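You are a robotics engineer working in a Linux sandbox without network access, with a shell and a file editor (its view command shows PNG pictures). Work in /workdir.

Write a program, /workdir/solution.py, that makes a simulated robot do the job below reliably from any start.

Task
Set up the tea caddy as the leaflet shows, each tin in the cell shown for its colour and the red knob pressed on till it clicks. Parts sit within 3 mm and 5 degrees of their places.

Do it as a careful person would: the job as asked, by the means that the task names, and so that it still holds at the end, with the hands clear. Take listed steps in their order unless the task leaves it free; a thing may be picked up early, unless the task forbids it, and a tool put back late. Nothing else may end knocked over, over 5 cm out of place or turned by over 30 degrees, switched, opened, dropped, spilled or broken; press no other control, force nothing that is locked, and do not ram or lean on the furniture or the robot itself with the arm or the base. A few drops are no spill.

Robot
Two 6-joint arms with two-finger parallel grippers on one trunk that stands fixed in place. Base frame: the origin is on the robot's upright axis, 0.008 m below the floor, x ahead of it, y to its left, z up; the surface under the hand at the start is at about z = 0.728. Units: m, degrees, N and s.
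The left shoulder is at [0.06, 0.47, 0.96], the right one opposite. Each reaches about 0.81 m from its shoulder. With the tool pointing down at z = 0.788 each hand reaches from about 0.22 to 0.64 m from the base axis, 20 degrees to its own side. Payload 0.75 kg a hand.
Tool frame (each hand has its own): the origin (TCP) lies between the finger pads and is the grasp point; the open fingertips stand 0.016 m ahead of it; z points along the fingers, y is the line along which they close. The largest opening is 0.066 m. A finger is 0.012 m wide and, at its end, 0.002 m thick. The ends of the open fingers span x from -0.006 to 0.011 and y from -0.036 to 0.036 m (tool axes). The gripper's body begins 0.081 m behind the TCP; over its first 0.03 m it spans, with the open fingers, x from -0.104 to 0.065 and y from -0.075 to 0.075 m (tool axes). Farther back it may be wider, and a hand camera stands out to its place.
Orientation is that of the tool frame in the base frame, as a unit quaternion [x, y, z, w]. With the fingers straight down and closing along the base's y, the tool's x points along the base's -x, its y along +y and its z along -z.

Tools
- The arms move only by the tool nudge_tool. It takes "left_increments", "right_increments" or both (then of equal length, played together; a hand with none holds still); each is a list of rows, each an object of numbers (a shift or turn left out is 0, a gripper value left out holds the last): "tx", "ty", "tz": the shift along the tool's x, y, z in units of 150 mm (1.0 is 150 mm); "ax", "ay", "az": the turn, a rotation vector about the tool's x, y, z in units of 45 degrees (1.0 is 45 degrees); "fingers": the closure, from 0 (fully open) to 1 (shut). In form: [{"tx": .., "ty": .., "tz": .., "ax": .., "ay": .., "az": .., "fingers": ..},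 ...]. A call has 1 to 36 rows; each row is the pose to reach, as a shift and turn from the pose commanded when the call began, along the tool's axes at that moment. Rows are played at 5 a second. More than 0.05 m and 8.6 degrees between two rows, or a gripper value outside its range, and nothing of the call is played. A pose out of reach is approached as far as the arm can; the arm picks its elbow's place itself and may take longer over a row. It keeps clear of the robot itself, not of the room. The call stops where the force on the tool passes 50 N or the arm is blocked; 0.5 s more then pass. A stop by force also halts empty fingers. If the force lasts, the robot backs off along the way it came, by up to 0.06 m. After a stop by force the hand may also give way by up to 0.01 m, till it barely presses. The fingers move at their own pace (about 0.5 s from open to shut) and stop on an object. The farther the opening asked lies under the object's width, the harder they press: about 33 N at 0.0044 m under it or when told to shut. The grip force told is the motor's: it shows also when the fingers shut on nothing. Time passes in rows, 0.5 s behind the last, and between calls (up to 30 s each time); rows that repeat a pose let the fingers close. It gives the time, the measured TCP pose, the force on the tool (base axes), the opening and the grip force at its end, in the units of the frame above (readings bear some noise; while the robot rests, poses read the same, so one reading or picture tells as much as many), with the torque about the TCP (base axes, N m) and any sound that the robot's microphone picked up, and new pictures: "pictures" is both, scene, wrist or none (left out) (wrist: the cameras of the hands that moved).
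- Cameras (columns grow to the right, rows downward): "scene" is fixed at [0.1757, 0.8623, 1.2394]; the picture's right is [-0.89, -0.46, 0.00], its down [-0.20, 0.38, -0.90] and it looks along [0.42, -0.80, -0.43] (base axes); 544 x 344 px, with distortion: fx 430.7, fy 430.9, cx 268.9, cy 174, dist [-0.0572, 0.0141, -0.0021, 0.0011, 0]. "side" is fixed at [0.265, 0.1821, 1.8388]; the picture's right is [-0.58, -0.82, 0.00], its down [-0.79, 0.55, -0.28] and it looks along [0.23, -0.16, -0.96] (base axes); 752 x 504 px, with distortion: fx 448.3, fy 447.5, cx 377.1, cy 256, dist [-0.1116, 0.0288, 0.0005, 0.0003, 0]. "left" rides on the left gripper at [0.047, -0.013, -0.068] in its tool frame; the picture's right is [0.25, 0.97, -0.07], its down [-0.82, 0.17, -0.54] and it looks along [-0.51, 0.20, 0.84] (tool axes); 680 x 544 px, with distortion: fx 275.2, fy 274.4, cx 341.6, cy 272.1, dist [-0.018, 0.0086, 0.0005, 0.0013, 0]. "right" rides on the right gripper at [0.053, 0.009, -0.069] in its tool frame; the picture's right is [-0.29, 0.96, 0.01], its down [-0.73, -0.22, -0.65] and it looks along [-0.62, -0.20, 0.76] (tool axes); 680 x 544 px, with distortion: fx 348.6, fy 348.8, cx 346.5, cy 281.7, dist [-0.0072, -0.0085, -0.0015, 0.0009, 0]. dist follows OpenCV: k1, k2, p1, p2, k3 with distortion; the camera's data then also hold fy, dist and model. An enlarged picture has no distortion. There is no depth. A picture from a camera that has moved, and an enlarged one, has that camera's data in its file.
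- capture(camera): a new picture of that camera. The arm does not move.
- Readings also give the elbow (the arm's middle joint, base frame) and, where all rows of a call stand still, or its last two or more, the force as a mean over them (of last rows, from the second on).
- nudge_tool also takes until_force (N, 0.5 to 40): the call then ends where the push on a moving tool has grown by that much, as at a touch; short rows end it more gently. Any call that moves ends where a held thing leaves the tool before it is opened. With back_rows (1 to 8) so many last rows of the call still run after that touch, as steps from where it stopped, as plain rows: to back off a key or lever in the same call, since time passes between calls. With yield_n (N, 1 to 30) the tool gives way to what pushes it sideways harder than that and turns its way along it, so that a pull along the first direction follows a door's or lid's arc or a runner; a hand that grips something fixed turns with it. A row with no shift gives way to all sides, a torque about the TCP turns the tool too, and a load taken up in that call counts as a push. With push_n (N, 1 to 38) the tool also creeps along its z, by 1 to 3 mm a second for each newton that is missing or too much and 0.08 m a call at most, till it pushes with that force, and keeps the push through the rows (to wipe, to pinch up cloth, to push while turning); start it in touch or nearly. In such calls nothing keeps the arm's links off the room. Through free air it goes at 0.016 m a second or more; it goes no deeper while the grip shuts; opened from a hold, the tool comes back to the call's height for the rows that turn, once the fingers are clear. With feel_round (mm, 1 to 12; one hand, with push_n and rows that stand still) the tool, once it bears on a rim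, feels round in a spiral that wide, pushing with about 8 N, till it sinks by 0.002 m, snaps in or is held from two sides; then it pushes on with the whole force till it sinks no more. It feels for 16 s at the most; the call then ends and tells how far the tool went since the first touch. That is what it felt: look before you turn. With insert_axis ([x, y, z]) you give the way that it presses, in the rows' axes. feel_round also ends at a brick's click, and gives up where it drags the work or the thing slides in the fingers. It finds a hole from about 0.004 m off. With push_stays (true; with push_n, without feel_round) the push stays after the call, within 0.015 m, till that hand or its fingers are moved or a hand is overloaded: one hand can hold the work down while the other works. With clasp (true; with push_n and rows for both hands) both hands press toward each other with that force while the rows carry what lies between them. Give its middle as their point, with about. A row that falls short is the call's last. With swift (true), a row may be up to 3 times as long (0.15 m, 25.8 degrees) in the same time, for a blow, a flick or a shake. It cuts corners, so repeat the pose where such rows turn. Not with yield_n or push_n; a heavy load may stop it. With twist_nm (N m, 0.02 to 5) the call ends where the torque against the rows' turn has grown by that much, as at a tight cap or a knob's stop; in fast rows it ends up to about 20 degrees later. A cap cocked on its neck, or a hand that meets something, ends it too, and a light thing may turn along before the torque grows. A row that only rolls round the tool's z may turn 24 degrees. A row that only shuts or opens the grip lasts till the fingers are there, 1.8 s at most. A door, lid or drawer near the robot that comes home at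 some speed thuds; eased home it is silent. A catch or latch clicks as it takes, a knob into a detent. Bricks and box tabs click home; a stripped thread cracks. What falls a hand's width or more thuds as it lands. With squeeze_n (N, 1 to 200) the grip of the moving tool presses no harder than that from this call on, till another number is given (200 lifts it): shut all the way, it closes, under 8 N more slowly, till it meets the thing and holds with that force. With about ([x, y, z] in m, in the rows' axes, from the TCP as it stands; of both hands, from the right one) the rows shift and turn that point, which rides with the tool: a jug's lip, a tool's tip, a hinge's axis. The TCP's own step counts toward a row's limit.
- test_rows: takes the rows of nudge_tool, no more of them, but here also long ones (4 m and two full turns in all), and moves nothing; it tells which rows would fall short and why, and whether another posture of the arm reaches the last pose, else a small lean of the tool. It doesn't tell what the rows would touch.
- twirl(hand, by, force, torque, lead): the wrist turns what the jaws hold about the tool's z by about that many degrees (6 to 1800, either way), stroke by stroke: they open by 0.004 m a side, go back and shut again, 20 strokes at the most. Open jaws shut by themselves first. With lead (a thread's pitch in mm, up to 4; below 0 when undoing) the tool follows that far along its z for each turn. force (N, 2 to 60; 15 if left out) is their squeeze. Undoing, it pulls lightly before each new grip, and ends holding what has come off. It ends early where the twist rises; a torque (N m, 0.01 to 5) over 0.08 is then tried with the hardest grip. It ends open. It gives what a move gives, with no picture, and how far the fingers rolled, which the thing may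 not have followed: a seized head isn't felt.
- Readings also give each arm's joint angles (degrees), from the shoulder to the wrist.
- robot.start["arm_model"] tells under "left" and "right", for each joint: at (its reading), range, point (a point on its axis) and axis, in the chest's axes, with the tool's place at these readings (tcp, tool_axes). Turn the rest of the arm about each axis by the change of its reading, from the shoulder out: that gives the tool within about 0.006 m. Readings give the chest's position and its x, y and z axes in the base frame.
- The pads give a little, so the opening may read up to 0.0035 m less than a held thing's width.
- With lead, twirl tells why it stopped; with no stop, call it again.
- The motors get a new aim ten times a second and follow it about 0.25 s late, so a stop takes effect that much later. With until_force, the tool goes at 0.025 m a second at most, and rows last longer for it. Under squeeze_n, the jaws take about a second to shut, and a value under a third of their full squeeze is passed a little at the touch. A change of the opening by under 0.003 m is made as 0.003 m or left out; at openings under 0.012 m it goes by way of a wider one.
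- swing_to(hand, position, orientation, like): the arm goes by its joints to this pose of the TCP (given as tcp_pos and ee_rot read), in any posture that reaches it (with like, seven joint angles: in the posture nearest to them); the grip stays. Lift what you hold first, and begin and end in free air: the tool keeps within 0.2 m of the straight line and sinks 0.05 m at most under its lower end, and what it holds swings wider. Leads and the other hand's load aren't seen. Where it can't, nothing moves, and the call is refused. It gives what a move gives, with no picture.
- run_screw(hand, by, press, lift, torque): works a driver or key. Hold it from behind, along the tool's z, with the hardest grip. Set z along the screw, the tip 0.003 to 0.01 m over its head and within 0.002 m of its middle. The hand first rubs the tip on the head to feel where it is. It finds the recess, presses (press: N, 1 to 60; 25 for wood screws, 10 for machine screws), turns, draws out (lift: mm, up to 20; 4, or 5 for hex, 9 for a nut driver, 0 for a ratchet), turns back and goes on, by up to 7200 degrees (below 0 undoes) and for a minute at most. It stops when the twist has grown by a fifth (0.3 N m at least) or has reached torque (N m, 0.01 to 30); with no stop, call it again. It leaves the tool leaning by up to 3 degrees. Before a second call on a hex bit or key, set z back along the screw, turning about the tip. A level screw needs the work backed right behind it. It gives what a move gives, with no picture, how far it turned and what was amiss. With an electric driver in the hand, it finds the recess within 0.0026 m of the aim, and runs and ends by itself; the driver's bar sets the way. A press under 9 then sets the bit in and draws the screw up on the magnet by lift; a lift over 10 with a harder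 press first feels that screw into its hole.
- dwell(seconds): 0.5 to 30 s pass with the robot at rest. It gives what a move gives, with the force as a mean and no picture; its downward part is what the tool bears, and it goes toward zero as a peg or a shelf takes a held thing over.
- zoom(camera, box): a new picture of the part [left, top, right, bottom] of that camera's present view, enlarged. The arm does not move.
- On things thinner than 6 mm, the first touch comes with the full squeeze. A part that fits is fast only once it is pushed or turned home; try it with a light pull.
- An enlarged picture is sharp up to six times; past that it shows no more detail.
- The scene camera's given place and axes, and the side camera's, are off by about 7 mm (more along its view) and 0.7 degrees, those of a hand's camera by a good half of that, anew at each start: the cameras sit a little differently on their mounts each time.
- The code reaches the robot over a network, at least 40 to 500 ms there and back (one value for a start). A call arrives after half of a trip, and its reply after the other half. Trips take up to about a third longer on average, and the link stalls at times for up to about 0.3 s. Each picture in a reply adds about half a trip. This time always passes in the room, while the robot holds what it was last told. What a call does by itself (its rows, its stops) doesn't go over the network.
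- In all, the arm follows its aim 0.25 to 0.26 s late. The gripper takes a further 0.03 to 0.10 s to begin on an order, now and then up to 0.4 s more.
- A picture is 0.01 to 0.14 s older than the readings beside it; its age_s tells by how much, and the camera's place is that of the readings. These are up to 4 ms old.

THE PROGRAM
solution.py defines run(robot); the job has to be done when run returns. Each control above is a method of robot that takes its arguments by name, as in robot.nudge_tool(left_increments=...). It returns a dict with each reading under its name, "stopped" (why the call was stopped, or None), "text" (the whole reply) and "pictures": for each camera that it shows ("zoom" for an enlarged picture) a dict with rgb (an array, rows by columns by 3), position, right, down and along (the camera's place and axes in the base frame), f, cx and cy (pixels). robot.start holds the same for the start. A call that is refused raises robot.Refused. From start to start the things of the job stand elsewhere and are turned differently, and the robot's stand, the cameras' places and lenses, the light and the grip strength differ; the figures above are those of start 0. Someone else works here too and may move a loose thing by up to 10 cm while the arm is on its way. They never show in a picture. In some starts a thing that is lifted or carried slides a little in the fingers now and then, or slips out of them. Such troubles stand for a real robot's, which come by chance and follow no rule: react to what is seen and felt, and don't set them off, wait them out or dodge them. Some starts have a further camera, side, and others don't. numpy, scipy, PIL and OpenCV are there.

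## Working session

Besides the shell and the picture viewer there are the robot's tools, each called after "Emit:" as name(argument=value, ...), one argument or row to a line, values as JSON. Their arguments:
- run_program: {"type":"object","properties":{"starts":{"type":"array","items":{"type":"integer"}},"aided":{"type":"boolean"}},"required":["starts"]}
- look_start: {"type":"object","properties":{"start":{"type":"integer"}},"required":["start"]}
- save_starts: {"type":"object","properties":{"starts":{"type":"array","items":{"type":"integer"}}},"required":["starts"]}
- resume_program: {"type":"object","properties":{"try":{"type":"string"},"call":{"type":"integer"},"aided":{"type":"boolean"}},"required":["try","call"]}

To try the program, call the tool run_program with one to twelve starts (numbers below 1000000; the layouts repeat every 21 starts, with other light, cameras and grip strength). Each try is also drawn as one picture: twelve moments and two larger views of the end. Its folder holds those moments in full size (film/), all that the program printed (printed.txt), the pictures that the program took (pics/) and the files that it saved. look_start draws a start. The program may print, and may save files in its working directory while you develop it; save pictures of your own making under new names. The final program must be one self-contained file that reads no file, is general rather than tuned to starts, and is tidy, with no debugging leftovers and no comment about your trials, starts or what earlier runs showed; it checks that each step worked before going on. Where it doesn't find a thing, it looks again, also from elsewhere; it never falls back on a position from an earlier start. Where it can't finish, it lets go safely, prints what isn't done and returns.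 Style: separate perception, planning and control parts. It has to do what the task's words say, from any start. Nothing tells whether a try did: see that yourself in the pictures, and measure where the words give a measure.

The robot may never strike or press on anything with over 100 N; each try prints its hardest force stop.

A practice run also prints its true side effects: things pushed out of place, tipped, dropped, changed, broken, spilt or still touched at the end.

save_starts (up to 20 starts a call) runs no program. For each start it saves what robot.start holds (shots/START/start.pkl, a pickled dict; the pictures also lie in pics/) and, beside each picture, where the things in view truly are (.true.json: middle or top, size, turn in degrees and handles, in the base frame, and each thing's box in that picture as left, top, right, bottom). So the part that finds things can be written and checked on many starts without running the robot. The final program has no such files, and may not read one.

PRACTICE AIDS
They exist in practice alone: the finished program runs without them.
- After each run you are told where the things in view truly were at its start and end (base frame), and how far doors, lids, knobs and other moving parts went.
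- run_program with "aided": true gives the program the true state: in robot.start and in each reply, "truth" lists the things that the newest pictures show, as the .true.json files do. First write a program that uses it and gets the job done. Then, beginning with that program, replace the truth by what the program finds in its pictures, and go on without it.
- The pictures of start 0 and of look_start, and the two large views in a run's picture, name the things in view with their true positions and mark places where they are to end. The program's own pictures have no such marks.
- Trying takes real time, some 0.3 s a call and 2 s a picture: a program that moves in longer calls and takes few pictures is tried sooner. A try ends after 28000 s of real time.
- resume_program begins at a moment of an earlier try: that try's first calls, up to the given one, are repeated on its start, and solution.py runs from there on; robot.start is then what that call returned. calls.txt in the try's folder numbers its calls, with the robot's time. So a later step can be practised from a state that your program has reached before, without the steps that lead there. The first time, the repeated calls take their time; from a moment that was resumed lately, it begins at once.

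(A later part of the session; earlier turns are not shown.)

```bash
cd /workdir && ps aux | grep python | head; cat dev/t77.py; ls -la dev/t77.out; cat src/d_kinematics.py src/d_world.py
```

```text
agent    13164  0.0  0.0   4320  2660 ?        S    23:55   0:00 grep python
# regression: calibration + leaflet + finder on all saved surveys
from t73 import *
_m=Search.merit; M=[]
def mm(s,b,T,sp):
    r=_m(s,b,T,sp); M.append((b.name,r,b.middle)); return r
Search.merit=mm
def one(f):
    M.clear(); t0=time.time()
    try: st,shots,w,tw=load(f)
    except Trouble as e: print(f,e,flush=True); return []
    V=[s.view for s in shots]; o=read_leaflet(V,w); find_lost(Search(V,w),w); out=[]
    err=lambda n,p:min(norm(p-t.middle) for t in tw.things if t.name==n)/MM
    bad=[(b.name,'LOST' if b.lost else round(err(b.name,b.middle))) for b in w.things[1:] if b.lost or err(b.name,b.middle)>8 or b.shape is not ROD and not b.upright]
    if bad or ''.join(c[0] for c in o or '')!='opwbrgyt' or abs(w.scale-tw.scale)>.012: print(st,bad,o and o[0],'%.3f'%(w.scale-tw.scale),flush=True)
    return [(st,n,r,err(n,p)) for n,r,p in M]
if __name__=='__main__':
    R=sum(Pool(2).map(one,F,1),[]); pickle.dump(R,open('merits.pkl','wb')); print('END')
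-rw-r--r-- 1 agent agent 0 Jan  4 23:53 dev/t77.out


# =============================================================================
# The arms as the program knows them
# =============================================================================

UPPER_ARM, FOREARM, HAND, CRANK = 0.30585, 0.3, 0.1997, 0.196
REACH = 0.596
MOVING_JOINTS = [0, 1, 3, 4, 5, 6]


class Chain:
    """One arm's kinematics, with the errors of its readings and the mount of its camera."""

    def __init__(self, name, start):
        model = start["arm_model"][name]
        self.name, self.side = name, 1 if name == "left" else -1
        self.shoulder = np.add(start["chest position"], model["point"][1])
        self.signs = np.where([1, 0, 0, 1, 0, 1], np.sign(model["axis"][0][2]), 1)
        self.limits = np.array(model["range"])[MOVING_JOINTS] * DEG
        self.limits[4, 0] = 12 * DEG   # a straight wrist would make the forearm spin
        self.offsets, self.sag = np.zeros(6), np.zeros(6)
        self.mount = inverse(self.forward(self.read(start))) @ camera_pose(start["pictures"][name])
        self.palm = palm_shape(self.mount[:3, 3])

    def frames(self, q):
        """The poses of upper arm, forearm and tool."""
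        waist = turn(Z * q[0])
        upper = pose(waist @ turn(Y * (q[1] + CRANK)), self.shoulder)
        fore = pose(waist @ turn(Y * (q[1] + q[2])), apply(upper, Z * UPPER_ARM))
        R = fore[:3, :3] @ turn(Z * q[3]) @ turn(Y * q[4]) @ turn(Z * q[5])
        return upper, fore, pose(R, apply(fore, Z * FOREARM) + HAND * R[:, 2])

    def forward(self, q):
        return self.frames(q)[2]

    def jacobian(self, q, point=(0, 0, 0)):
        """Shift of a point of the tool, and the tool's turn, per turn of each joint."""
        upper, fore, tool = self.frames(q)
        axes = np.array([Z, upper[:3, 1], fore[:3, 1], fore[:3, 2], fore[:3, :3] @ turn(Z * q[3]) @ Y, tool[:3, 2]])
        pivots = np.array([self.shoulder] * 2 + [fore[:3, 3]] * 2 + [apply(fore, Z * FOREARM)] * 2)
        return np.vstack([np.cross(axes, apply(tool, point) - pivots).T, axes.T])

    def wrist(self, T):
        return T[:3, 3] - HAND * T[:3, 2] - self.shoulder

    def solve(self, T):
        w = self.wrist(T)
        bend = np.arccos(np.clip((w @ w - UPPER_ARM ** 2 - FOREARM ** 2) / (2 * UPPER_ARM * FOREARM), -1, 1))
        lean = np.arctan2(norm(w[:2]), w[2]) - np.arctan2(FOREARM * np.sin(bend), UPPER_ARM + FOREARM * np.cos(bend))
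        waist = np.arctan2(w[1], w[0])
        M = (turn(Z * waist) @ turn(Y * (lean + bend))).T @ T[:3, :3]
        return np.array([waist, lean - CRANK, bend + CRANK, np.arctan2(M[1, 2], M[0, 2]),
                         np.arccos(np.clip(M[2, 2], -1, 1)), np.arctan2(M[2, 1], -M[2, 0])])

    def read(self, reply):
        """The joint readings, sharpened by the finer reading of the tool's pose."""
        q = np.array(reply[self.name + "_joint angles"])[MOVING_JOINTS] * self.signs * DEG
        T = self.forward(q)
        gap = np.r_[reply[self.name + "_tcp_pos"] - T[:3, 3],
                    rotvec(Rotation.from_quat(reply[self.name + "_ee_rot"]).as_matrix() @ T[:3, :3].T)]
        J, weights = self.jacobian(q), np.repeat([200.0, 1.0], 3)
        return q + np.linalg.solve(J.T * weights @ J + np.eye(6), J.T @ (weights * gap))

    def levers(self, q):
        """The lever of the hand's weight about each joint."""
        return -self.jacobian(q, (-0.01, 0, -0.1))[2]

    def error(self, q):
        return self.offsets + self.sag * self.levers(q)

    def readings_for(self, T):
        """The joint readings at which the tool truly stands at T."""
        q = self.solve(T)
        return q - self.error(q - self.offsets)

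    def strain(self, T):
        """0 for an easy posture, 1 where the arm's range ends."""
        reach = norm(self.wrist(T))
        if reach > REACH:
            return 1 + (reach - REACH) / 0.03
        q = self.solve(T) - self.offsets
        room = np.minimum(q - self.limits[:, 0], self.limits[:, 1] - q).min()
        return max(0, 1 + (reach - REACH) / 0.03, 1 - (room - 3 * DEG) / (12 * DEG), 1 + (0.2 - reach) / 0.04)


class Limb:
    """The bodies of an arm at one moment. trim is what a picture has added to the tool's pose."""

    def __init__(self, chain, q, width):
        self.chain, self.q, self.width, self.trim = chain, q, width, pose()
        self.tool = Body("hand", chain.palm, "grey", pose())
        self.camera = Frame(chain.mount, self.tool)
        self.fingers = [Body("finger", shape, "grey", pose(), parent=self.tool) for shape in FINGERS]
        self.links = [Body("arm", shape, "grey", pose()) for shape in LINKS]
        self.bodies = [self.tool, *self.fingers, *self.links]
        self.outer = [self.tool, *self.fingers, self.links[1]]
        self.place()

    def place(self):
        self.links[0].local, self.links[1].local, tool = self.chain.frames(self.q + self.chain.error(self.q))
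        self.tool.local, self.camera.local = tool @ self.trim, self.chain.mount
        for finger, side in zip(self.fingers, (-1, 1)):
            finger.local = shift(side * self.width / 2 * Y)


class World:
    """What is known of the things on the table. They count as lost until they have been found."""

    def __init__(self):
        self.things, self.table, self.scale = [], TABLE_GUESS, 1.0
        self.trunk = Body("trunk", TRUNK, "grey", pose())
        self.caddy, self.rack = self._add("caddy", CADDY, "oak"), self._add("rack", RACK, "grey")
        self.shorts = [self._add("short divider", SHORT, "birch") for _ in range(3)]
        self.long, self.card = self._add("long divider", LONG, "birch"), self._add("card", CARD, "blue")
        self.plates = [*self.shorts, self.long, self.card]
        for plate in self.plates:
            plate.parent = self.rack
        self.rod, self.rest = self._add("rod", ROD, "oak"), self._add("rod's rest", REST, "grey")
        self.tins = {colour: self._add(colour + " tin", TIN, colour) for colour in TIN_COLOURS}
        self.knob = self._add("knob", KNOB, "red")

    def _add(self, name, shape, colour):
        self.things.append(Body(name, shape, colour, pose(turn(-Z * np.pi / 2))))
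        self.things[-1].lost = True
        return self.things[-1]

    def measure(self):
        """The caddy tells the table's height and the size of all parts."""
        self.table, self.scale = self.caddy.p[2], self.caddy.scale
        for body in self.things:
            body.scale = self.scale

    @property
    def known(self):
        return [body for body in self.things if not body.lost]

    @property
    def missing(self):
        return [body for body in self.things if body.lost]

    @property
    def small(self):
        """The tins and the knob, as far as they are loose on the table."""
        return [body for body in self.known if body.shape in (TIN, KNOB) and body.parent is None]

    @property
    def floor(self):
        """The hands stay above this height: over everything while something isn't found."""
        return self.table + (0.19 if self.missing else 0)

    def group(self, body):
        return [b for b in self.things if b.rides_on(body)]

    def lose(self, body):
        body.put(body.T)
        for b in self.group(body):
            b.lost = True

    def seat(self, x, y, z=FLOOR, yaw=0):
        return pose(turn(Z * yaw * DEG), np.array([x, y, z]) * MM * self.scale)

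    def seats(self, shape):
        """The places in the caddy for parts of this shape; the cells back row first and from left to right."""
        return {SHORT: [self.seat(x, 0, yaw=90) for x in (PITCH, 0, -PITCH)], LONG: [self.seat(0, 0)],
                CARD: [self.seat(0, POCKET, POCKET_FLOOR)],
                TIN: [self.seat((k % 4 - 1.5) * PITCH, (0.5 - k // 4) * PITCH) for k in range(8)]}.get(shape, [])

    @property
    def slots(self):
        return [self.seat(0, k * SLOT_PITCH, SLOT_FLOOR) for k in range(-2, 3)]

    @property
    def rod_to_go(self):
        """How far the rod is from home (nominal mm) once it lies in the first post's hole; else None."""
        hole = self.rod.inside(self.caddy.at(LENGTH + POST, 0, HOLE)) / MM
        return hole[2] - ROD_HEAD if norm(hole[:2]) < 6 and hole[2] < ROD_LENGTH else None

    def vacancies(self, body):
        """The body's last pose, and those of the free seats and slots into which it may have fallen."""
        poses = [self.caddy.T @ seat for seat in self.seats(body.shape) if not self.caddy.lost]
        poses += [self.rack.T @ slot for slot in self.slots if body in self.plates and not self.rack.lost]
        return [body.T] + [T for T in poses if not any(b.distance(apply(T, [(0.02, 0, 0.03)]))[0] < MM for b in self.known)]

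    def carrier_of(self, body):
        """The caddy, the rack or the rod, if the body is in it or on it."""
        if body is self.knob and not self.rod.lost and norm(body.middle - self.rod.at(0, 0, ROD_LENGTH)) < 12 * MM:
            return self.rod
        if body is self.rod and self.rod_to_go is not None:
            return self.caddy
        for carrier in (self.caddy, self.rack) if body.shape not in (CADDY, RACK, REST) else ():
            if not carrier.lost and np.all(np.abs(carrier.inside(body.middle)[:2]) < carrier.shape.vertices.max(0)[:2]):
                return carrier
        return None
```

```bash
cd /workdir && cat src/e_vision.py
```

```text
# =============================================================================
# Perception: pictures, and fitting the shapes' edges to them
# =============================================================================

GLOSS = {TIN: 0.15, CARD: 0.25, RACK: 0.4}   # what an edge of the wrong colours still counts on these shapes


def camera_pose(picture):
    u, _, v = np.linalg.svd(np.array([picture["right"], picture["down"], picture["along"]]).T)
    return pose(u @ v, picture["position"])


def chroma(rgb):
    log = np.log(np.asarray(rgb, np.float32) + 6)
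    return log[..., :2] - log[..., 1:]


class View:
    """A picture, its lens and the frame of the camera that took it."""

    def __init__(self, picture, camera, masks=()):
        self.rgb, self.camera, self.masks = np.ascontiguousarray(picture["rgb"]), camera, list(masks)
        self.focal = np.array([picture["f"], picture.get("fy", picture["f"])])
        self.middle = np.array([picture["cx"], picture["cy"]]) - 0.5
        self.dist = np.array(picture.get("dist", np.zeros(5)), float)
        self.size = np.array(self.rgb.shape[1::-1])

    def project(self, points):
        """Pixels of base-frame points; far outside the picture for points that the lens can't see."""
        q = apply(inverse(self.camera.T), points)
        x, y = np.moveaxis(q[..., :2] / np.maximum(q[..., 2:], 1e-4), -1, 0)
        k1, k2, p1, p2, k3 = self.dist
        r = x * x + y * y
        bent = r < 4
        gain = 1 + bent * r * (k1 + r * (k2 + r * k3))
        return np.stack([x * gain + bent * (2 * p1 * x * y + p2 * (r + 2 * x * x)),
                         y * gain + bent * (p1 * (r + 2 * y * y) + 2 * p2 * x * y)], -1) * self.focal + self.middle

    def rays(self, pixels):
        flat = ((np.asarray(pixels, float) - self.middle) / self.focal).reshape(-1, 1, 2)
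        flat = cv2.undistortPoints(flat, np.eye(3), self.dist)[:, 0]
        return unit(np.c_[flat, np.ones(len(flat))]) @ self.camera.T[:3, :3].T

    def holds(self, pixels, margin=3):
        return np.all((pixels > margin) & (pixels < self.size - 1 - margin), axis=-1)

    def colours(self, pixels):
        """The picture's colours at an array of pixels with two leading axes."""
        return cv2.remap(self.rgb, pixels.astype(np.float32), None, cv2.INTER_LINEAR, borderMode=cv2.BORDER_REPLICATE)


def first_hits(eye, points, bodies):
    """For rays from eye through points: share of the way to the first body met, and that body's index."""
    nearest, index = np.full(len(points), np.inf), np.full(len(points), -1)
    directions = unit(points - eye)
    for k, body in enumerate(bodies):
        to_centre = body.middle - eye
        near = np.flatnonzero(to_centre @ to_centre - np.maximum(directions @ to_centre, 0) ** 2
                              < (body.shape.radius * body.scale) ** 2)
        if len(near):
            local_eye = body.inside(eye)
            t = body.shape.hit(local_eye, body.inside(points[near]) - local_eye)
            closer = t < nearest[near]
            nearest[near[closer]], index[near[closer]] = t[closer], k
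    return nearest, index


def over_table(points):
    return (np.abs(points[..., :2] - (0.56, 0)) < (0.39, 0.72)).all(-1)


def meets_table(eye, rays):
    """Which rays end on the table top, and not somewhere in the room."""
    return over_table(eye + rays * (eye[2] - TABLE_GUESS) / np.maximum(-rays[:, 2:], 1e-6))


class Edges:
    """The edge samples of one body that one view should show, and the colour step expected at each."""

    def __init__(self, view, body, scene):
        self.view, self.body = view, body
        eye, R = view.camera.p, body.T[:3, :3]
        samples = np.vstack([body.shape.paint, body.shape.edge_samples(body.inside(eye))])
        points, out = body.outside(samples[:, 0]), samples[:, 2] @ R.T
        pixels = view.project(points)
        across = np.linalg.norm(np.cross(samples[:, 1] @ R.T, unit(points - eye)), axis=1)
        keep = np.flatnonzero(view.holds(pixels, 4) & (across > 0.3))
        travelled = np.cumsum(np.minimum(np.linalg.norm(np.diff(pixels[keep], axis=0, prepend=0), axis=1), 7)) // 7
        keep = keep[np.diff(travelled, prepend=-1) > 0]
        scene = list(scene) + view.masks
        keep = keep[first_hits(eye, points[keep] + 0.2 * MM * out[keep], scene)[0] > 1]
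        samples, points, out = samples[keep], points[keep], out[keep]
        aside = unit(np.cross(samples[:, 1] @ R.T, points - eye))
        aside *= np.where((aside * out).sum(1) < 0, -1, 1)[:, None]
        pixel = np.linalg.norm(points - eye, axis=1, keepdims=True) / view.focal[0]
        behind = first_hits(eye, points + 2.5 * pixel * aside, scene)[1]
        behind[keep < len(body.shape.paint)] = -2
        palette = [b.colour for b in scene] + ["white", "table"]
        self.step = np.array(CHROMA[body.colour]) - np.array([CHROMA[colour] for colour in palette])[behind]
        self.darker = (body.colour in DARK_COLOURS) - np.isin(palette, DARK_COLOURS).astype(int)[behind]
        self.outline = (np.linalg.norm(self.step, axis=1) > 0.1) | (self.darker != 0) | (body.shape is RACK)
        unforeseen = np.array([b.shape is TRUNK for b in scene] + [False, True])[behind] & ~meets_table(eye, points - eye)
        shaded = body.shape is KNOB and body.parent is not None
        self.leniency = np.where(unforeseen, 0.5, GLOSS.get(body.shape, 0.15 * shaded))
        if body.shape is TIN and R[2, 2] > 0.7:   # its side mirrors the table, so only its lid counts as outline
            self.outline &= samples[:, 0, 2] > (TIN_HEIGHT - 2) * MM
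        self.proof = self.outline & ~unforeseen
        self.local, self.along, self.aside = samples[:, 0], samples[:, 1], aside @ R
        telltale = (behind == -2) | (body.shape is KNOB) & (np.linalg.norm(self.local[:, :2], axis=1) < 11 * MM)
        self.weight = np.where(telltale, 4, 1)   # band and bore tell which end is up

    def __len__(self):
        return len(self.local)

    def place(self):
        """Project the samples; `pull` is how a point's movement shifts its edge in the picture."""
        view, R = self.view, self.body.T[:3, :3]
        self.points = self.body.outside(self.local)
        self.pixels = view.project(self.points)
        slopes = np.stack([view.project(self.points + 1e-5 * d) - self.pixels for d in np.eye(3)], -1) / 1e-5
        self.tangent = unit(np.einsum("nij,nj->ni", slopes, self.along @ R.T))
        self.normal = self.tangent[:, ::-1] * (1, -1)
        self.pull = np.einsum("ni,nij->nj", self.normal, slopes)
        flip = np.where((self.pull * (self.aside @ R.T)).sum(1) < 0, -1, 1)[:, None]
        self.normal, self.pull = self.normal * flip, self.pull * flip

    def candidates(self, reach, count=5):
        """Offsets (px along the normal) and weights of the likeliest picture edges near each sample."""
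        offsets = np.arange(-reach - 3, reach + 4)
        line = self.pixels[:, None] + offsets[:, None] * self.normal[:, None]
        profile = np.mean([self.view.colours(line + a * self.tangent[:, None]) for a in (-3, -1.5, 0, 1.5, 3)],
                          axis=0, dtype=np.float32)
        change = profile[:, 4:-2] - profile[:, 2:-4]
        light = change.mean(2)
        slope = np.sqrt(light ** 2 + 2 * ((change - light[..., None]) ** 2).sum(2))
        inner, outer = (profile[:, :-6] + profile[:, 1:-5]) / 2, (profile[:, 6:] + profile[:, 5:-1]) / 2
        contrast = slope / ((inner + outer).mean(2) / 2 + 25)
        expected = self.step[:, None]
        size = np.linalg.norm(expected, axis=2)
        found = chroma(inner) - chroma(outer)
        share = np.clip((found * expected).sum(2) / (size ** 2 + 1e-6), 0.7, 1.2)
        misfit = np.linalg.norm(found - share[..., None] * expected, axis=2) / (0.16 + 0.12 * size)
        rise = self.darker[:, None] * np.log((outer.max(2) + 6) / (inner.max(2) + 6))
        likeness = np.exp(-misfit ** 2 / 2) * np.where(self.darker[:, None] == 0, 1, np.clip(rise / 0.4, 0, 1))
        weight = contrast ** 2 / (contrast ** 2 + 0.1 ** 2) * np.maximum(likeness, self.leniency[:, None])
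        before, after = np.roll(slope, 1, 1), np.roll(slope, -1, 1)
        weight *= (slope >= before) & (slope > after) & self.view.holds(line[:, 3:-3])
        weight[:, [0, -1]] = 0
        where = offsets[3:-3] + np.clip((before - after) / (2 * np.minimum(before + after - 2 * slope, -1e-6)), -1, 1)
        best = np.argsort(-weight, axis=1)[:, :count]
        return np.take_along_axis(where, best, 1), np.take_along_axis(weight, best, 1)


class Fit:
    """Moves the loose frames until the bodies' edges lie on the edges in the views.

    sights are pairs of a view and a body. loose maps a frame to how far it may be off: six spreads (shift, turn, in its own axes)
    or a matrix whose columns are independent twists.
    """

    def __init__(self, sights, scene, loose, rounds=(1.0, 0.35, 0.08)):
        self.frames = list(loose)
        self.spreads = [np.diag(s) if np.ndim(s) == 1 else s for s in loose.values()]
        self.starts = [f.local.copy() for f in self.frames]
        self.cuts = np.cumsum([0] + [s.shape[1] for s in self.spreads])
        self.state = np.zeros(self.cuts[-1])
        self.covariance = np.eye(len(self.state))
        self.edges = []
        for width in rounds:
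            self.edges = [e for e in (Edges(v, b, scene) for v, b in sights) if len(e)]
            if self.edges:
                self._settle(width)

    def _jacobian(self, edges):
        columns = []
        for frame, spread in zip(self.frames, self.spreads):
            sign = int(edges.body.rides_on(frame)) - int(edges.view.camera.rides_on(frame))
            T = frame.T
            moment = np.cross(edges.points - T[:3, 3], edges.pull)
            columns.append(sign * np.c_[edges.pull @ T[:3, :3], moment @ T[:3, :3]] @ spread)
        return np.hstack(columns)

    def _settle(self, width):
        """Softly assign picture edges to samples, ever more narrowly, and solve for the state."""
        parts = []
        for edges in self.edges:
            edges.place()
            J = self._jacobian(edges)
            blur = np.clip(width * np.linalg.norm(J, axis=1), 1.2, 30)
            parts.append((J, blur, *edges.candidates(int(2.2 * np.percentile(blur, 80)) + 2), edges.outline))
        J, blur, offsets, weights, outline = (np.concatenate(p) for p in zip(*parts))
        start = self.state.copy()
        for narrowing in np.geomspace(1, 0.2, 10):
            sigma = np.maximum(blur * narrowing, 0.8)
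            gaps = offsets - (J @ (self.state - start))[:, None]
            belief = weights * np.exp(-0.5 * (gaps / sigma[:, None]) ** 2)
            total = belief.sum(1)
            aim = (belief * offsets).sum(1) / (total + 1e-9)
            trust = total / (total + 0.15) * np.where(outline, 1, 0.6 / sigma) / (2.5 + 0.5 * sigma ** 2)
            information = J.T @ (J * trust[:, None]) + np.eye(len(start))
            self.state = np.linalg.solve(information, J.T @ (trust * (aim + J @ start)))
        self.covariance = np.linalg.inv(information)
        gaps = offsets - (J @ (self.state - start))[:, None]
        matched = ((np.abs(gaps) < 1.6) & (weights > 0.08)).any(1)
        evidence = np.log1p((weights * np.exp(-gaps ** 2 / 2)).sum(1) / 0.15)
        ends = np.cumsum([len(e) for e in self.edges])[:-1]
        for edges, found, weight in zip(self.edges, np.split(matched, ends), np.split(evidence, ends)):
            edges.matched, edges.evidence = found, weight
        self._write(self.state)

    def _write(self, state):
        for k, frame in enumerate(self.frames):
            frame.local = self.starts[k] @ twist(self.spreads[k] @ state[self.cuts[k]:self.cuts[k + 1]])

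    def undo(self):
        self._write(0 * self.state)

    def redo(self):
        self._write(self.state)

    def evidence(self):
        """How well the samples lie on edges, on average."""
        return sum(e.evidence @ e.weight for e in self.edges) / (15 + sum(e.weight.sum() for e in self.edges))

    def support(self, body=None, inner=False):
        """How many outline samples (or inner ones too) found their edge, and their share in the direction where it is least."""
        edges = [e for e in self.edges if body is None or e.body.rides_on(body)]
        pulls = unit(np.vstack([e.pull[e.proof | inner] for e in edges] + [np.zeros((0, 3))]))
        found = pulls[np.concatenate([e.matched[e.proof | inner] for e in edges] + [np.zeros(0, bool)])]
        shares = np.linalg.solve(pulls.T @ pulls + 3 * np.eye(3), found.T @ found + 2.4 * np.eye(3))
        return len(found), float(np.linalg.eigvals(shares).real.min())

    def confidence(self, body):
        """The body's support, by all of its edges where too little of its outline shows."""
        count, share = self.support(body, sum(e.proof.sum() for e in self.edges if e.body.rides_on(body)) < 16)
        return share * (count >= 8)


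def spread_about(body, T, spread):
    """The body's twists for spreads that are given about another pose."""
    A = inverse(body.T) @ T
    R = A[:3, :3]
    return np.block([[R, np.cross(A[:3, 3], R.T).T], [0 * R, R]]) * spread
```

```bash
cd /workdir && cat src/f_finding.py
```

```text
# For each colour, the ranges of log(red / green), log(green / blue) and log(brightness / the table's).
LIT = (-1.2, 9)
TONES = {
    "oak": ((0.26, 0.44), (0.38, 0.8), LIT), "birch": ((0.1, 0.19), (0.19, 0.34), LIT),
    "blue": ((-0.2, 0.15), (-1.6, -0.6), LIT), "red": ((0.78, 1.5), (-0.25, 0.6), LIT),
    "orange": ((0.56, 0.8), (0.4, 1.4), LIT), "yellow": ((0.05, 0.28), (0.85, 2.0), LIT),
    "green": ((-0.9, -0.4), (0.42, 0.95), LIT), "teal": ((-1.4, -0.6), (-0.12, 0.1), LIT),
    "purple": ((0.33, 0.75), (-1.2, -0.55), LIT), "white": ((0.01, 0.02), (0.02, 0.03), (0.2, 9)),
    "black": ((-0.01, 0), (-0.06, -0.02), (-9, -0.35)), "grey": ((0, 0), (0, 0), (-9, -0.45)),
}
CLEARLY = 0.6
LYING = pose(turn(Y * np.pi / 2))


def resemblance(tones, colour):
    """How much each tone looks like the colour, from 0 to 1."""
    softness = 0.07 + 0.05 * norm(CHROMA[colour])
    misfit = (tones - np.clip(tones, *np.float32(TONES[colour]).T)) / np.float32([softness, softness, 0.1])
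    return np.exp(-(misfit ** 2).sum(-1) / 2)


def pixel_grid(view, step):
    return np.stack(np.meshgrid(*(np.arange(n // step) * step + (step - 1) / 2 for n in view.size)), -1)


def tones_of(view, world):
    """The picture's chroma and brightness, balanced on the table top."""
    rgb = cv2.GaussianBlur(view.rgb, (3, 3), 0)
    tones = np.dstack([chroma(rgb), np.log(rgb.max(2) + np.float32(6))])
    pixels, eye = pixel_grid(view, 12).reshape(-1, 2), view.camera.p
    rays = view.rays(pixels)
    spots = eye + rays * (eye[2] - world.table) / np.maximum(-rays[:, 2:], 1e-3)
    bare = (np.abs(spots[:, :2] - (0.48, 0)) < (0.25, 0.55)).all(1) & (first_hits(eye, spots, world.known + view.masks)[1] < 0)
    columns, rows = pixels[bare if bare.sum() > 30 else ...].astype(int).T
    return tones - np.median(tones[rows, columns], axis=0) + np.float32([*CHROMA["table"], 0])


def probes_of(body, stance, count=48):
    """Points in the body's upper part, and points close beside it, in its own frame."""
    shape = body.shape
    placed = apply(stance, shape.vertices)
    lo, hi = placed.min(0) - (0.016, 0.016, 0), placed.max(0) + (0.016, 0.016, 0)
    lo[2] = hi[2] - (4 * MM if shape is TIN and stance[2, 2] > 0.5 else 0.7 * (hi[2] - lo[2]))
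    points = np.random.default_rng(0).uniform(lo, hi, (3000, 3))
    beside = (hull_planes(placed[:, :2]) @ np.c_[points[:, :2], np.ones(len(points))].T).max(0)
    points = apply(inverse(stance), points)
    return [body.scale * points[chosen][:count] for chosen in (shape.distance(points) < 0, np.abs(beside - 0.01) < 0.005)]


class Search:
    """Finds things on the table: the views vote by colour for poses, and the edges decide among the best."""

    STEP = 6 * MM

    def __init__(self, views, world, middle=(0.52, 0), reach=(0.34, 0.66)):
        self.views, self.world = views, world
        self.tones = [cv2.resize(tones_of(view, world), None, fx=1 / 4, fy=1 / 4, interpolation=cv2.INTER_AREA) for view in views]
        self.rays = [view.rays(pixel_grid(view, 4).reshape(-1, 2)) for view in views]
        self.depths = [np.where(self._paper(*seen), 0, np.inf) for seen in zip(views, self.tones, self.rays)]
        self.behind = [np.full(len(rays), "", "U8") for rays in self.rays]
        spans = [np.arange(m - r - 0.12, m + r + 0.12, self.STEP) for m, r in zip(middle, reach)]
        self.grid = np.stack(np.meshgrid(*spans, indexing="ij"), -1)
        self.allowed = (np.abs(self.grid - middle[:2]) < reach).all(-1) & over_table(self.grid)
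        self.levels = {}
        self.cover([world.trunk], masks=True)

    def _paper(self, view, tones, rays):
        """The white areas that are too large for a tin, with what is printed on them."""
        white = (resemblance(tones, "white") > 0.3).astype(np.uint8)
        labels = cv2.connectedComponents(white)[1]
        depth = (view.camera.p[2] - self.world.table) / np.maximum(-rays[:, 2], 0.2)
        large = np.bincount(labels.ravel(), (4 * depth / view.focal[0]) ** 2) > 0.02
        return cv2.morphologyEx(white * large[labels], cv2.MORPH_CLOSE, np.ones((13, 13))).ravel() > 0

    def cover(self, bodies, masks=False):
        """Note for each pixel how far away these bodies are, and their colour."""
        for view, rays, depth, behind in zip(self.views, self.rays, self.depths, self.behind):
            shown = [*bodies, *view.masks * masks]
            distance, index = first_hits(view.camera.p, view.camera.p + rays, shown)
            nearer = distance < depth
            depth[nearer], behind[nearer] = distance[nearer], np.array([b.colour for b in shown])[index[nearer]]

    def likeness(self, colour):
        """For each view, how much each pixel speaks for the colour, and up to what depth it can tell."""
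        for tones, depth, behind in zip(self.tones, self.depths, self.behind):
            tones, depth = tones.reshape(-1, 3), depth.copy()
            likeness = resemblance(tones, colour)
            for known in set(behind) - {""}:
                there = behind == known
                likeness[there] *= likeness[there] > resemblance(tones[there], known)
                if norm(np.subtract(CHROMA[known], CHROMA[colour])) < 0.1:
                    depth[there] = 0
            yield likeness, depth

    def share(self, likeness, level):
        """The share of the views in which each grid point at this level has the colour."""
        points = np.dstack([self.grid, np.full(self.allowed.shape, self.world.table + (level + 0.5) * self.STEP)])
        if level not in self.levels:
            self.levels[level] = [(np.where(view.holds(p), (p + 0.5) // 4 @ (1, view.size[0] // 4), 0).astype(np.int16),
                                   np.where(view.holds(p), np.linalg.norm(points - view.camera.p, axis=2), np.inf).astype(np.float16))
                                  for view in self.views for p in [view.project(points)]]
        seen = [(alike[cells], far < depth[cells]) for (alike, depth), (cells, far) in zip(likeness, self.levels[level])]
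        return sum(alike * free for alike, free in seen) / (1 + sum(free for _, free in seen))

    def scores(self, body, stances):
        """How well the body's colour fits at each grid point; a stance is its pose over the table's origin."""
        share = cache(partial(self.share, list(self.likeness(body.colour))))
        scores = np.zeros((len(stances), *self.allowed.shape), np.float32)
        for probes, weight in zip(probes_of(body, stances[0]), (1, -0.8)):
            for stance, score in zip(stances, scores):
                for x, y, z in apply(stance, probes) / self.STEP:
                    score += weight / len(probes) * np.roll(share(max(int(z), 0)), (-round(x), -round(y)), (0, 1))
        return scores

    def peaks(self, scores, stances, count=6):
        """The poses with the highest scores, some way apart."""
        scores = np.where(self.allowed, scores, -1)
        for _ in range(count):
            k, *cell = np.unravel_index(np.argmax(scores), scores.shape)
            spot = self.grid[tuple(cell)]
            yield shift((*spot, self.world.table)) @ stances[k]
            scores[:, np.linalg.norm(self.grid - spot, axis=-1) < 30 * MM] = -1
            if scores.max() < 0.08:
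                return

    def gains(self, colour, point):
        """For each view, what each pixel is worth to the silhouette of a thing near this point."""
        return [np.float32((likeness - 0.4) * ((depth > norm(point - view.camera.p)) | (depth > 0.1) & (likeness > 0.4)))
                .reshape(view.size[::-1] // 4) for view, (likeness, depth) in zip(self.views, self.likeness(colour))]

    def overlaps(self, bodies, gains, reach=0):
        """For each view, how well the silhouettes cover their colour when shifted, and the best shift (px)."""
        solids = [body.outside(solid) for body in bodies for solid in body.shape.solids]
        points, ends = np.vstack(solids), np.cumsum(list(map(len, solids)))[:-1]
        for view, gain in zip(self.views, gains):
            silhouette = np.zeros(np.add(gain.shape, 2 * reach), np.float32)
            pixels = np.clip((view.project(points) + 0.5) / 4 + reach, -999, 999).astype(np.int32)
            for part in np.split(pixels, ends):
                cv2.fillConvexPoly(silhouette, cv2.convexHull(part), 1)
            scores = cv2.matchTemplate(silhouette, gain, cv2.TM_CCORR) if reach else (silhouette * gain).sum(keepdims=True)
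            _, score, _, corner = cv2.minMaxLoc(scores)
            yield score, 4.0 * (reach - np.array(corner))

    def coverage(self, body, markers, point):
        """A function that tells for a pose of the body how well the markers' silhouettes cover their colours."""
        gains = {marker.colour: self.gains(marker.colour, point) for marker in markers}

        def score(T):
            body.put(T)
            return sum(score for colour in gains
                       for score, _ in self.overlaps([b for b in markers if b.colour == colour], gains[colour]))

        return score

    @staticmethod
    def polish(body, T, score, freedoms=(0, 1, 5), steps=(12, 12, 6, 3)):
        """Shift and turn the body, on the table unless it has more freedoms, to where the score is best."""
        for step, freedom in itertools.product(steps, freedoms):
            move = np.eye(6)[freedom] * step * MM * (1 if freedom < 3 else 0.6 / body.shape.radius)
            middle = pose(turn(Z * yaw_of(T @ pose(turn(Z * np.pi / 2)))), apply(T, body.shape.centre * body.scale))
            T = max([middle @ twist(sign * move) @ inverse(middle) @ T for sign in (0, -1, 1)], key=score)
        return T

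    def merit(self, body, T, spread):
        """Fit the body, with what it carries, from this pose on; 0 unless its edges are there."""
        group = self.world.group(body)
        body.put(T)
        fit = Fit(list(itertools.product(self.views, group)), [b for b in self.world.things if not b.lost or b in group],
                  {body: spread_about(body, shift(body.middle), spread)}, (1, 0.6, 0.3, 0.1))
        count, share = fit.support()
        return fit.evidence() * (count > 15 and share > 0.35)

    def accept(self, body):
        body.put(body.T, self.world.carrier_of(body))
        for b in self.world.group(body):
            b.lost = False
        self.cover(self.world.group(body))

    def tumbled(self, body):
        """Poses for a thing that has come to rest on others: the caddy tilted, or a part in any way."""
        likeness = list(self.likeness(body.colour))
        cloud = np.array([np.maximum(self.share(likeness, level) - 0.4, 0) * self.allowed for level in range(26)])
        cloud = gaussian_filter(cloud, 0.35 * body.shape.radius / self.STEP, mode="constant")
        level, *cell = np.unravel_index(np.argmax(cloud), cloud.shape)
        point = np.r_[self.grid[tuple(cell)], self.world.table + (level + 0.5) * self.STEP]
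        score = self.coverage(body, [body], point)
        turns = Rotation.random(400, 0)
        if body.shape is CADDY:
            turns = Rotation.from_rotvec(0.2 * turns.as_rotvec()) * Rotation.from_rotvec(-Z * np.pi / 2)
        poses = [pose(R, point) @ shift(-body.shape.centre * body.scale) for R in turns.as_matrix()]
        for count, steps in ((16, (24, 12)), (6, (24, 12, 12, 6)), (3, (12, 6, 6, 3, 3))):
            poses = [self.polish(body, T, score, range(6), steps) for T in sorted(poses, key=score)[-count:]]
        return [T for T in poses if score(T) > 0]

    def guesses(self, body):
        """Lists of poses worth trying, with their spreads: on the table, in a seat, and anywhere."""
        vacancies = self.world.vacancies(body)
        for stances, spread in stances_of(body):
            scores = self.scores(body, stances) * self.allowed
            for T in self.peaks(scores, stances) if scores.max() > 0.08 else ():
                if body.shape not in (TIN, KNOB):
                    T = self.polish(body, T, self.coverage(body, [body], apply(T, body.shape.centre)))
                yield [T], spread
        if body.shape is not RACK:
            yield vacancies, spreads((3, 3, 1), (0.5, 0.5, 0.5))
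            yield self.tumbled(body), spreads(4, 5)

    def locate(self, body):
        """Take the best of the guesses; one that is clearly right and on the table ends the search."""
        before, best, most = body.T, None, 0
        for poses, spread in self.guesses(body):
            flips = [body.flipped(T) for T in poses if body.shape not in (CADDY, RACK)]
            for T in poses + flips:
                merit = self.merit(body, T, spread) * plausibility(T)
                if merit > 1.02 * most:
                    best, most = body.T, merit
            if most > CLEARLY and self.world.carrier_of(body.copy_at(best)) is None:
                break
        if most and body.shape is CARD:
            best = max((best, body.flipped(best)), key=lambda T: self.heading(body.copy_at(T)) + 2 * (T is best))
        body.put(best if most else before)
        if most:
            self.accept(body)

    def heading(self, card):
        """Above 0 where the views show lettering across the card's top, and below 0 where they show it blank."""
        rows = np.array([[(x, 0, z * CARD_HEIGHT) for x in range(-36, 37, 4)] for z in (0.74, 0.79, 0.84, 0.89)])
        points, total = card.outside(rows * MM), 0
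        for view in self.views:
            pixels = view.project(points)
            free = first_hits(view.camera.p, np.vstack(points), self.world.known + view.masks)[0] > 1
            shown = view.holds(pixels) & free.reshape(len(rows), -1)
            steps = np.abs(np.diff(np.log(view.colours(pixels).min(2) + 20.0)))
            facing = abs(unit(card.middle - view.camera.p) @ card.T[:3, 1])
            total += (facing > 0.3) * facing * (np.minimum(steps, 0.4) - 0.1)[shown[:, 1:] & shown[:, :-1]].sum()
        return total


def plausibility(T):
    """Things seldom stand on their heads."""
    return 0.85 if T[2, 2] < -0.9 else 1


def stances_of(body):
    """Groups of poses in which the body can rest over the table's origin, each with the spreads of such a pose."""
    def turned(T, rise=0.0, step=5, middle=0.0, span=180):
        T = shift((rise * MM * Z - apply(T, body.shape.centre) * (1, 1, 0)) * body.scale) @ T
        return [pose(turn(Z * (middle + yaw * DEG))) @ T for yaw in range(-span, span, step)]

    level, round_, askew = spreads((5, 5, 1), (0.1, 0.1, 3)), spreads((5, 5, 1), (0.1, 0.1, 0)), spreads(6, 4)
    if body.shape in (TIN, KNOB):
        radius = TIN_RADIUS if body.shape is TIN else KNOB_RADIUS
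        return [([pose()], round_), (turned(LYING, radius, 15), spreads((5, 5, 1), (0.5, 0.5, 8)))]
    if body.shape is ROD:
        return [(turned(LYING, rise, 4), askew) for rise in (ROD_AXIS - 3, 11)]
    if body.shape in (SHORT, LONG, CARD):
        return [(turned(pose(turn(X * np.pi / 2)), PLATE / 2), askew)]
    return [(turned(pose(), middle=yaw_of(body.T), span=90), level)]


def find_caddy(search, caddy):
    """A rough pose of the caddy, and how far each picture shows it from there, since the arms aren't calibrated yet."""
    def overlaps(T):
        caddy.put(T)
        return list(zip(*search.overlaps([caddy], gains, 12)))

    stances = stances_of(caddy)[0][0]
    voted = next(search.peaks(search.scores(caddy, stances), stances))
    gains = search.gains(caddy.colour, voted[:3, 3])
    best = max([voted @ pose(turn(Z * yaw * DEG)) for yaw in range(-40, 41, 4)], key=lambda T: sum(overlaps(T)[0]))
    return overlaps(best)[1]


def find_rack(search, rack, plates):
    """Find the rack by its plates, and which slots hold the long divider and the card while all are there."""
    (stances, spread), before, slots = stances_of(rack)[0], rack.T, search.world.slots
    orders = [[plate.local for plate in plates]]
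    if len(plates) == len(slots):
        orders = [[slots[k] for k in order] for order in itertools.permutations(range(5)) if order[0] < order[1] < order[2]]
    kinds = {plate.shape: plate for plate in plates}
    maps = {shape: search.scores(plate, [T @ slots[2] for T in stances]) for shape, plate in kinds.items()}

    def scores(order):
        return np.array([sum(np.roll(maps[plate.shape][k], -np.round((T @ slot)[:2, 3] / search.STEP).astype(int), (0, 1))
                             for plate, slot in zip(plates, order)) for k, T in enumerate(stances)])

    def merit(order):
        for plate, slot in zip(plates, order):
            plate.local = slot
        voted = next(search.peaks(scores(order), stances))
        return search.merit(rack, search.polish(rack, voted, search.coverage(rack, plates, voted[:3, 3])), spread)

    if merit(max(sorted(orders, key=lambda order: scores(order).max())[-2:], key=merit)):
        group = [rack, *plates]
        Fit(list(itertools.product(search.views, group)), search.world.known + group,
            {rack: 0.5 * spread, **dict.fromkeys(plates, spreads((10, 0.3, 0.3), 0.2))}, (1, 0.6, 0.3, 0.1))
        search.accept(rack)
    else:
        rack.put(before)


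def find_lost(search, world):
    """Search for all things whose places aren't known."""
    search.cover(world.known)
    for body in world.missing:
        if body is world.rack and len(world.group(body)) > 1:
            find_rack(search, body, world.group(body)[1:])
        elif body.parent is None and body is not world.rest:
            search.locate(body)
    if world.rest.lost and not world.rod.lost:
        middle, axis = world.rod.at(0, 0, ROD_LENGTH / 2), world.rod.T[:3, 2]
        under = pose(turn(Z * np.arctan2(axis[1], axis[0])), (*middle[:2], world.table))
        search.merit(world.rest, under, spreads((8, 8, 0.5), (0.1, 0.1, 5)))
        search.accept(world.rest)


def round_spots(mask):
    """The middle of each round spot in the mask, and the matrix that maps the unit circle to its outline."""
    count, labels, stats, _ = cv2.connectedComponentsWithStats(mask.astype(np.uint8), connectivity=4)
    for k in range(1, count):
        left, top, width, height, area = stats[k]
        if 30 < area < 8000:
            pixels = np.argwhere(labels[top:top + height, left:left + width] == k)[:, ::-1] + (left, top)
            outline = 2 * np.linalg.cholesky(np.cov(pixels.T) + np.eye(2) / 12)
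            if area > 0.9 * np.pi * np.linalg.det(outline):
                yield pixels.mean(0), outline


def leaflet_lids(view, world):
    """The colours in the leaflet's view from above, back row first and from left to right, and how clear they are."""
    tones = tones_of(view, world)
    wood = np.maximum(resemblance(tones, "oak"), 0.25)
    spots = [spot for colour in ("red", "yellow", "green", "teal", "purple", "black")
             for spot in round_spots(resemblance(tones, colour) > wood)]
    middles = np.array([middle for middle, _ in spots])
    cells = np.array([(column, row, 1) for row in range(2) for column in range(4)])
    patch = np.array([(a, b, 0) for a in (-0.15, 0, 0.15) for b in (-0.15, 0, 0.15)])
    best, most = None, 0.3
    for (first, outline), second in itertools.product(spots, middles):
        across, ray = np.linalg.solve(outline, second - first), view.rays([first])[0]
        right = unit(view.project(view.camera.p + ray + 0.01 * np.cross(ray, Z)) - first)
        if not (2.1 < norm(across) < 3.6 and unit(second - first) @ right > 0.3):
            continue
        axes = np.array([second - first, outline @ (-across[1], across[0])])
        for cell in cells:
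            lattice = np.vstack([axes, first - cell[:2] @ axes])
            gaps = np.linalg.norm(((cells @ lattice)[:, None] - middles) @ np.linalg.inv(axes), axis=2)
            near = gaps.min(1) < 0.35
            if near.sum() < 4 or np.linalg.matrix_rank(cells[near]) < 3:
                continue
            lattice = np.linalg.lstsq(cells[near], middles[gaps.argmin(1)[near]], rcond=None)[0]
            lids = np.median(cv2.remap(tones, np.float32((cells[:, None] + patch) @ lattice), None, cv2.INTER_LINEAR), axis=1)
            lids[:, 2] -= np.median(lids[:, 2]) - 0.1
            likeness = np.array([resemblance(lids, colour) for colour in TIN_COLOURS]).T
            rows, columns = linear_sum_assignment(-likeness)
            if likeness[rows, columns].min() > most:
                best, most = tuple(TIN_COLOURS[k] for k in columns), likeness[rows, columns].min()
    return best, most - 0.3


def read_leaflet(views, world):
    """The order of the tins that the views show most clearly; None if none shows it."""
    votes = Counter()
    for view in views:
        order, clearness = leaflet_lids(view, world)
        votes[order] += clearness
    return max(votes, key=votes.get)
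```

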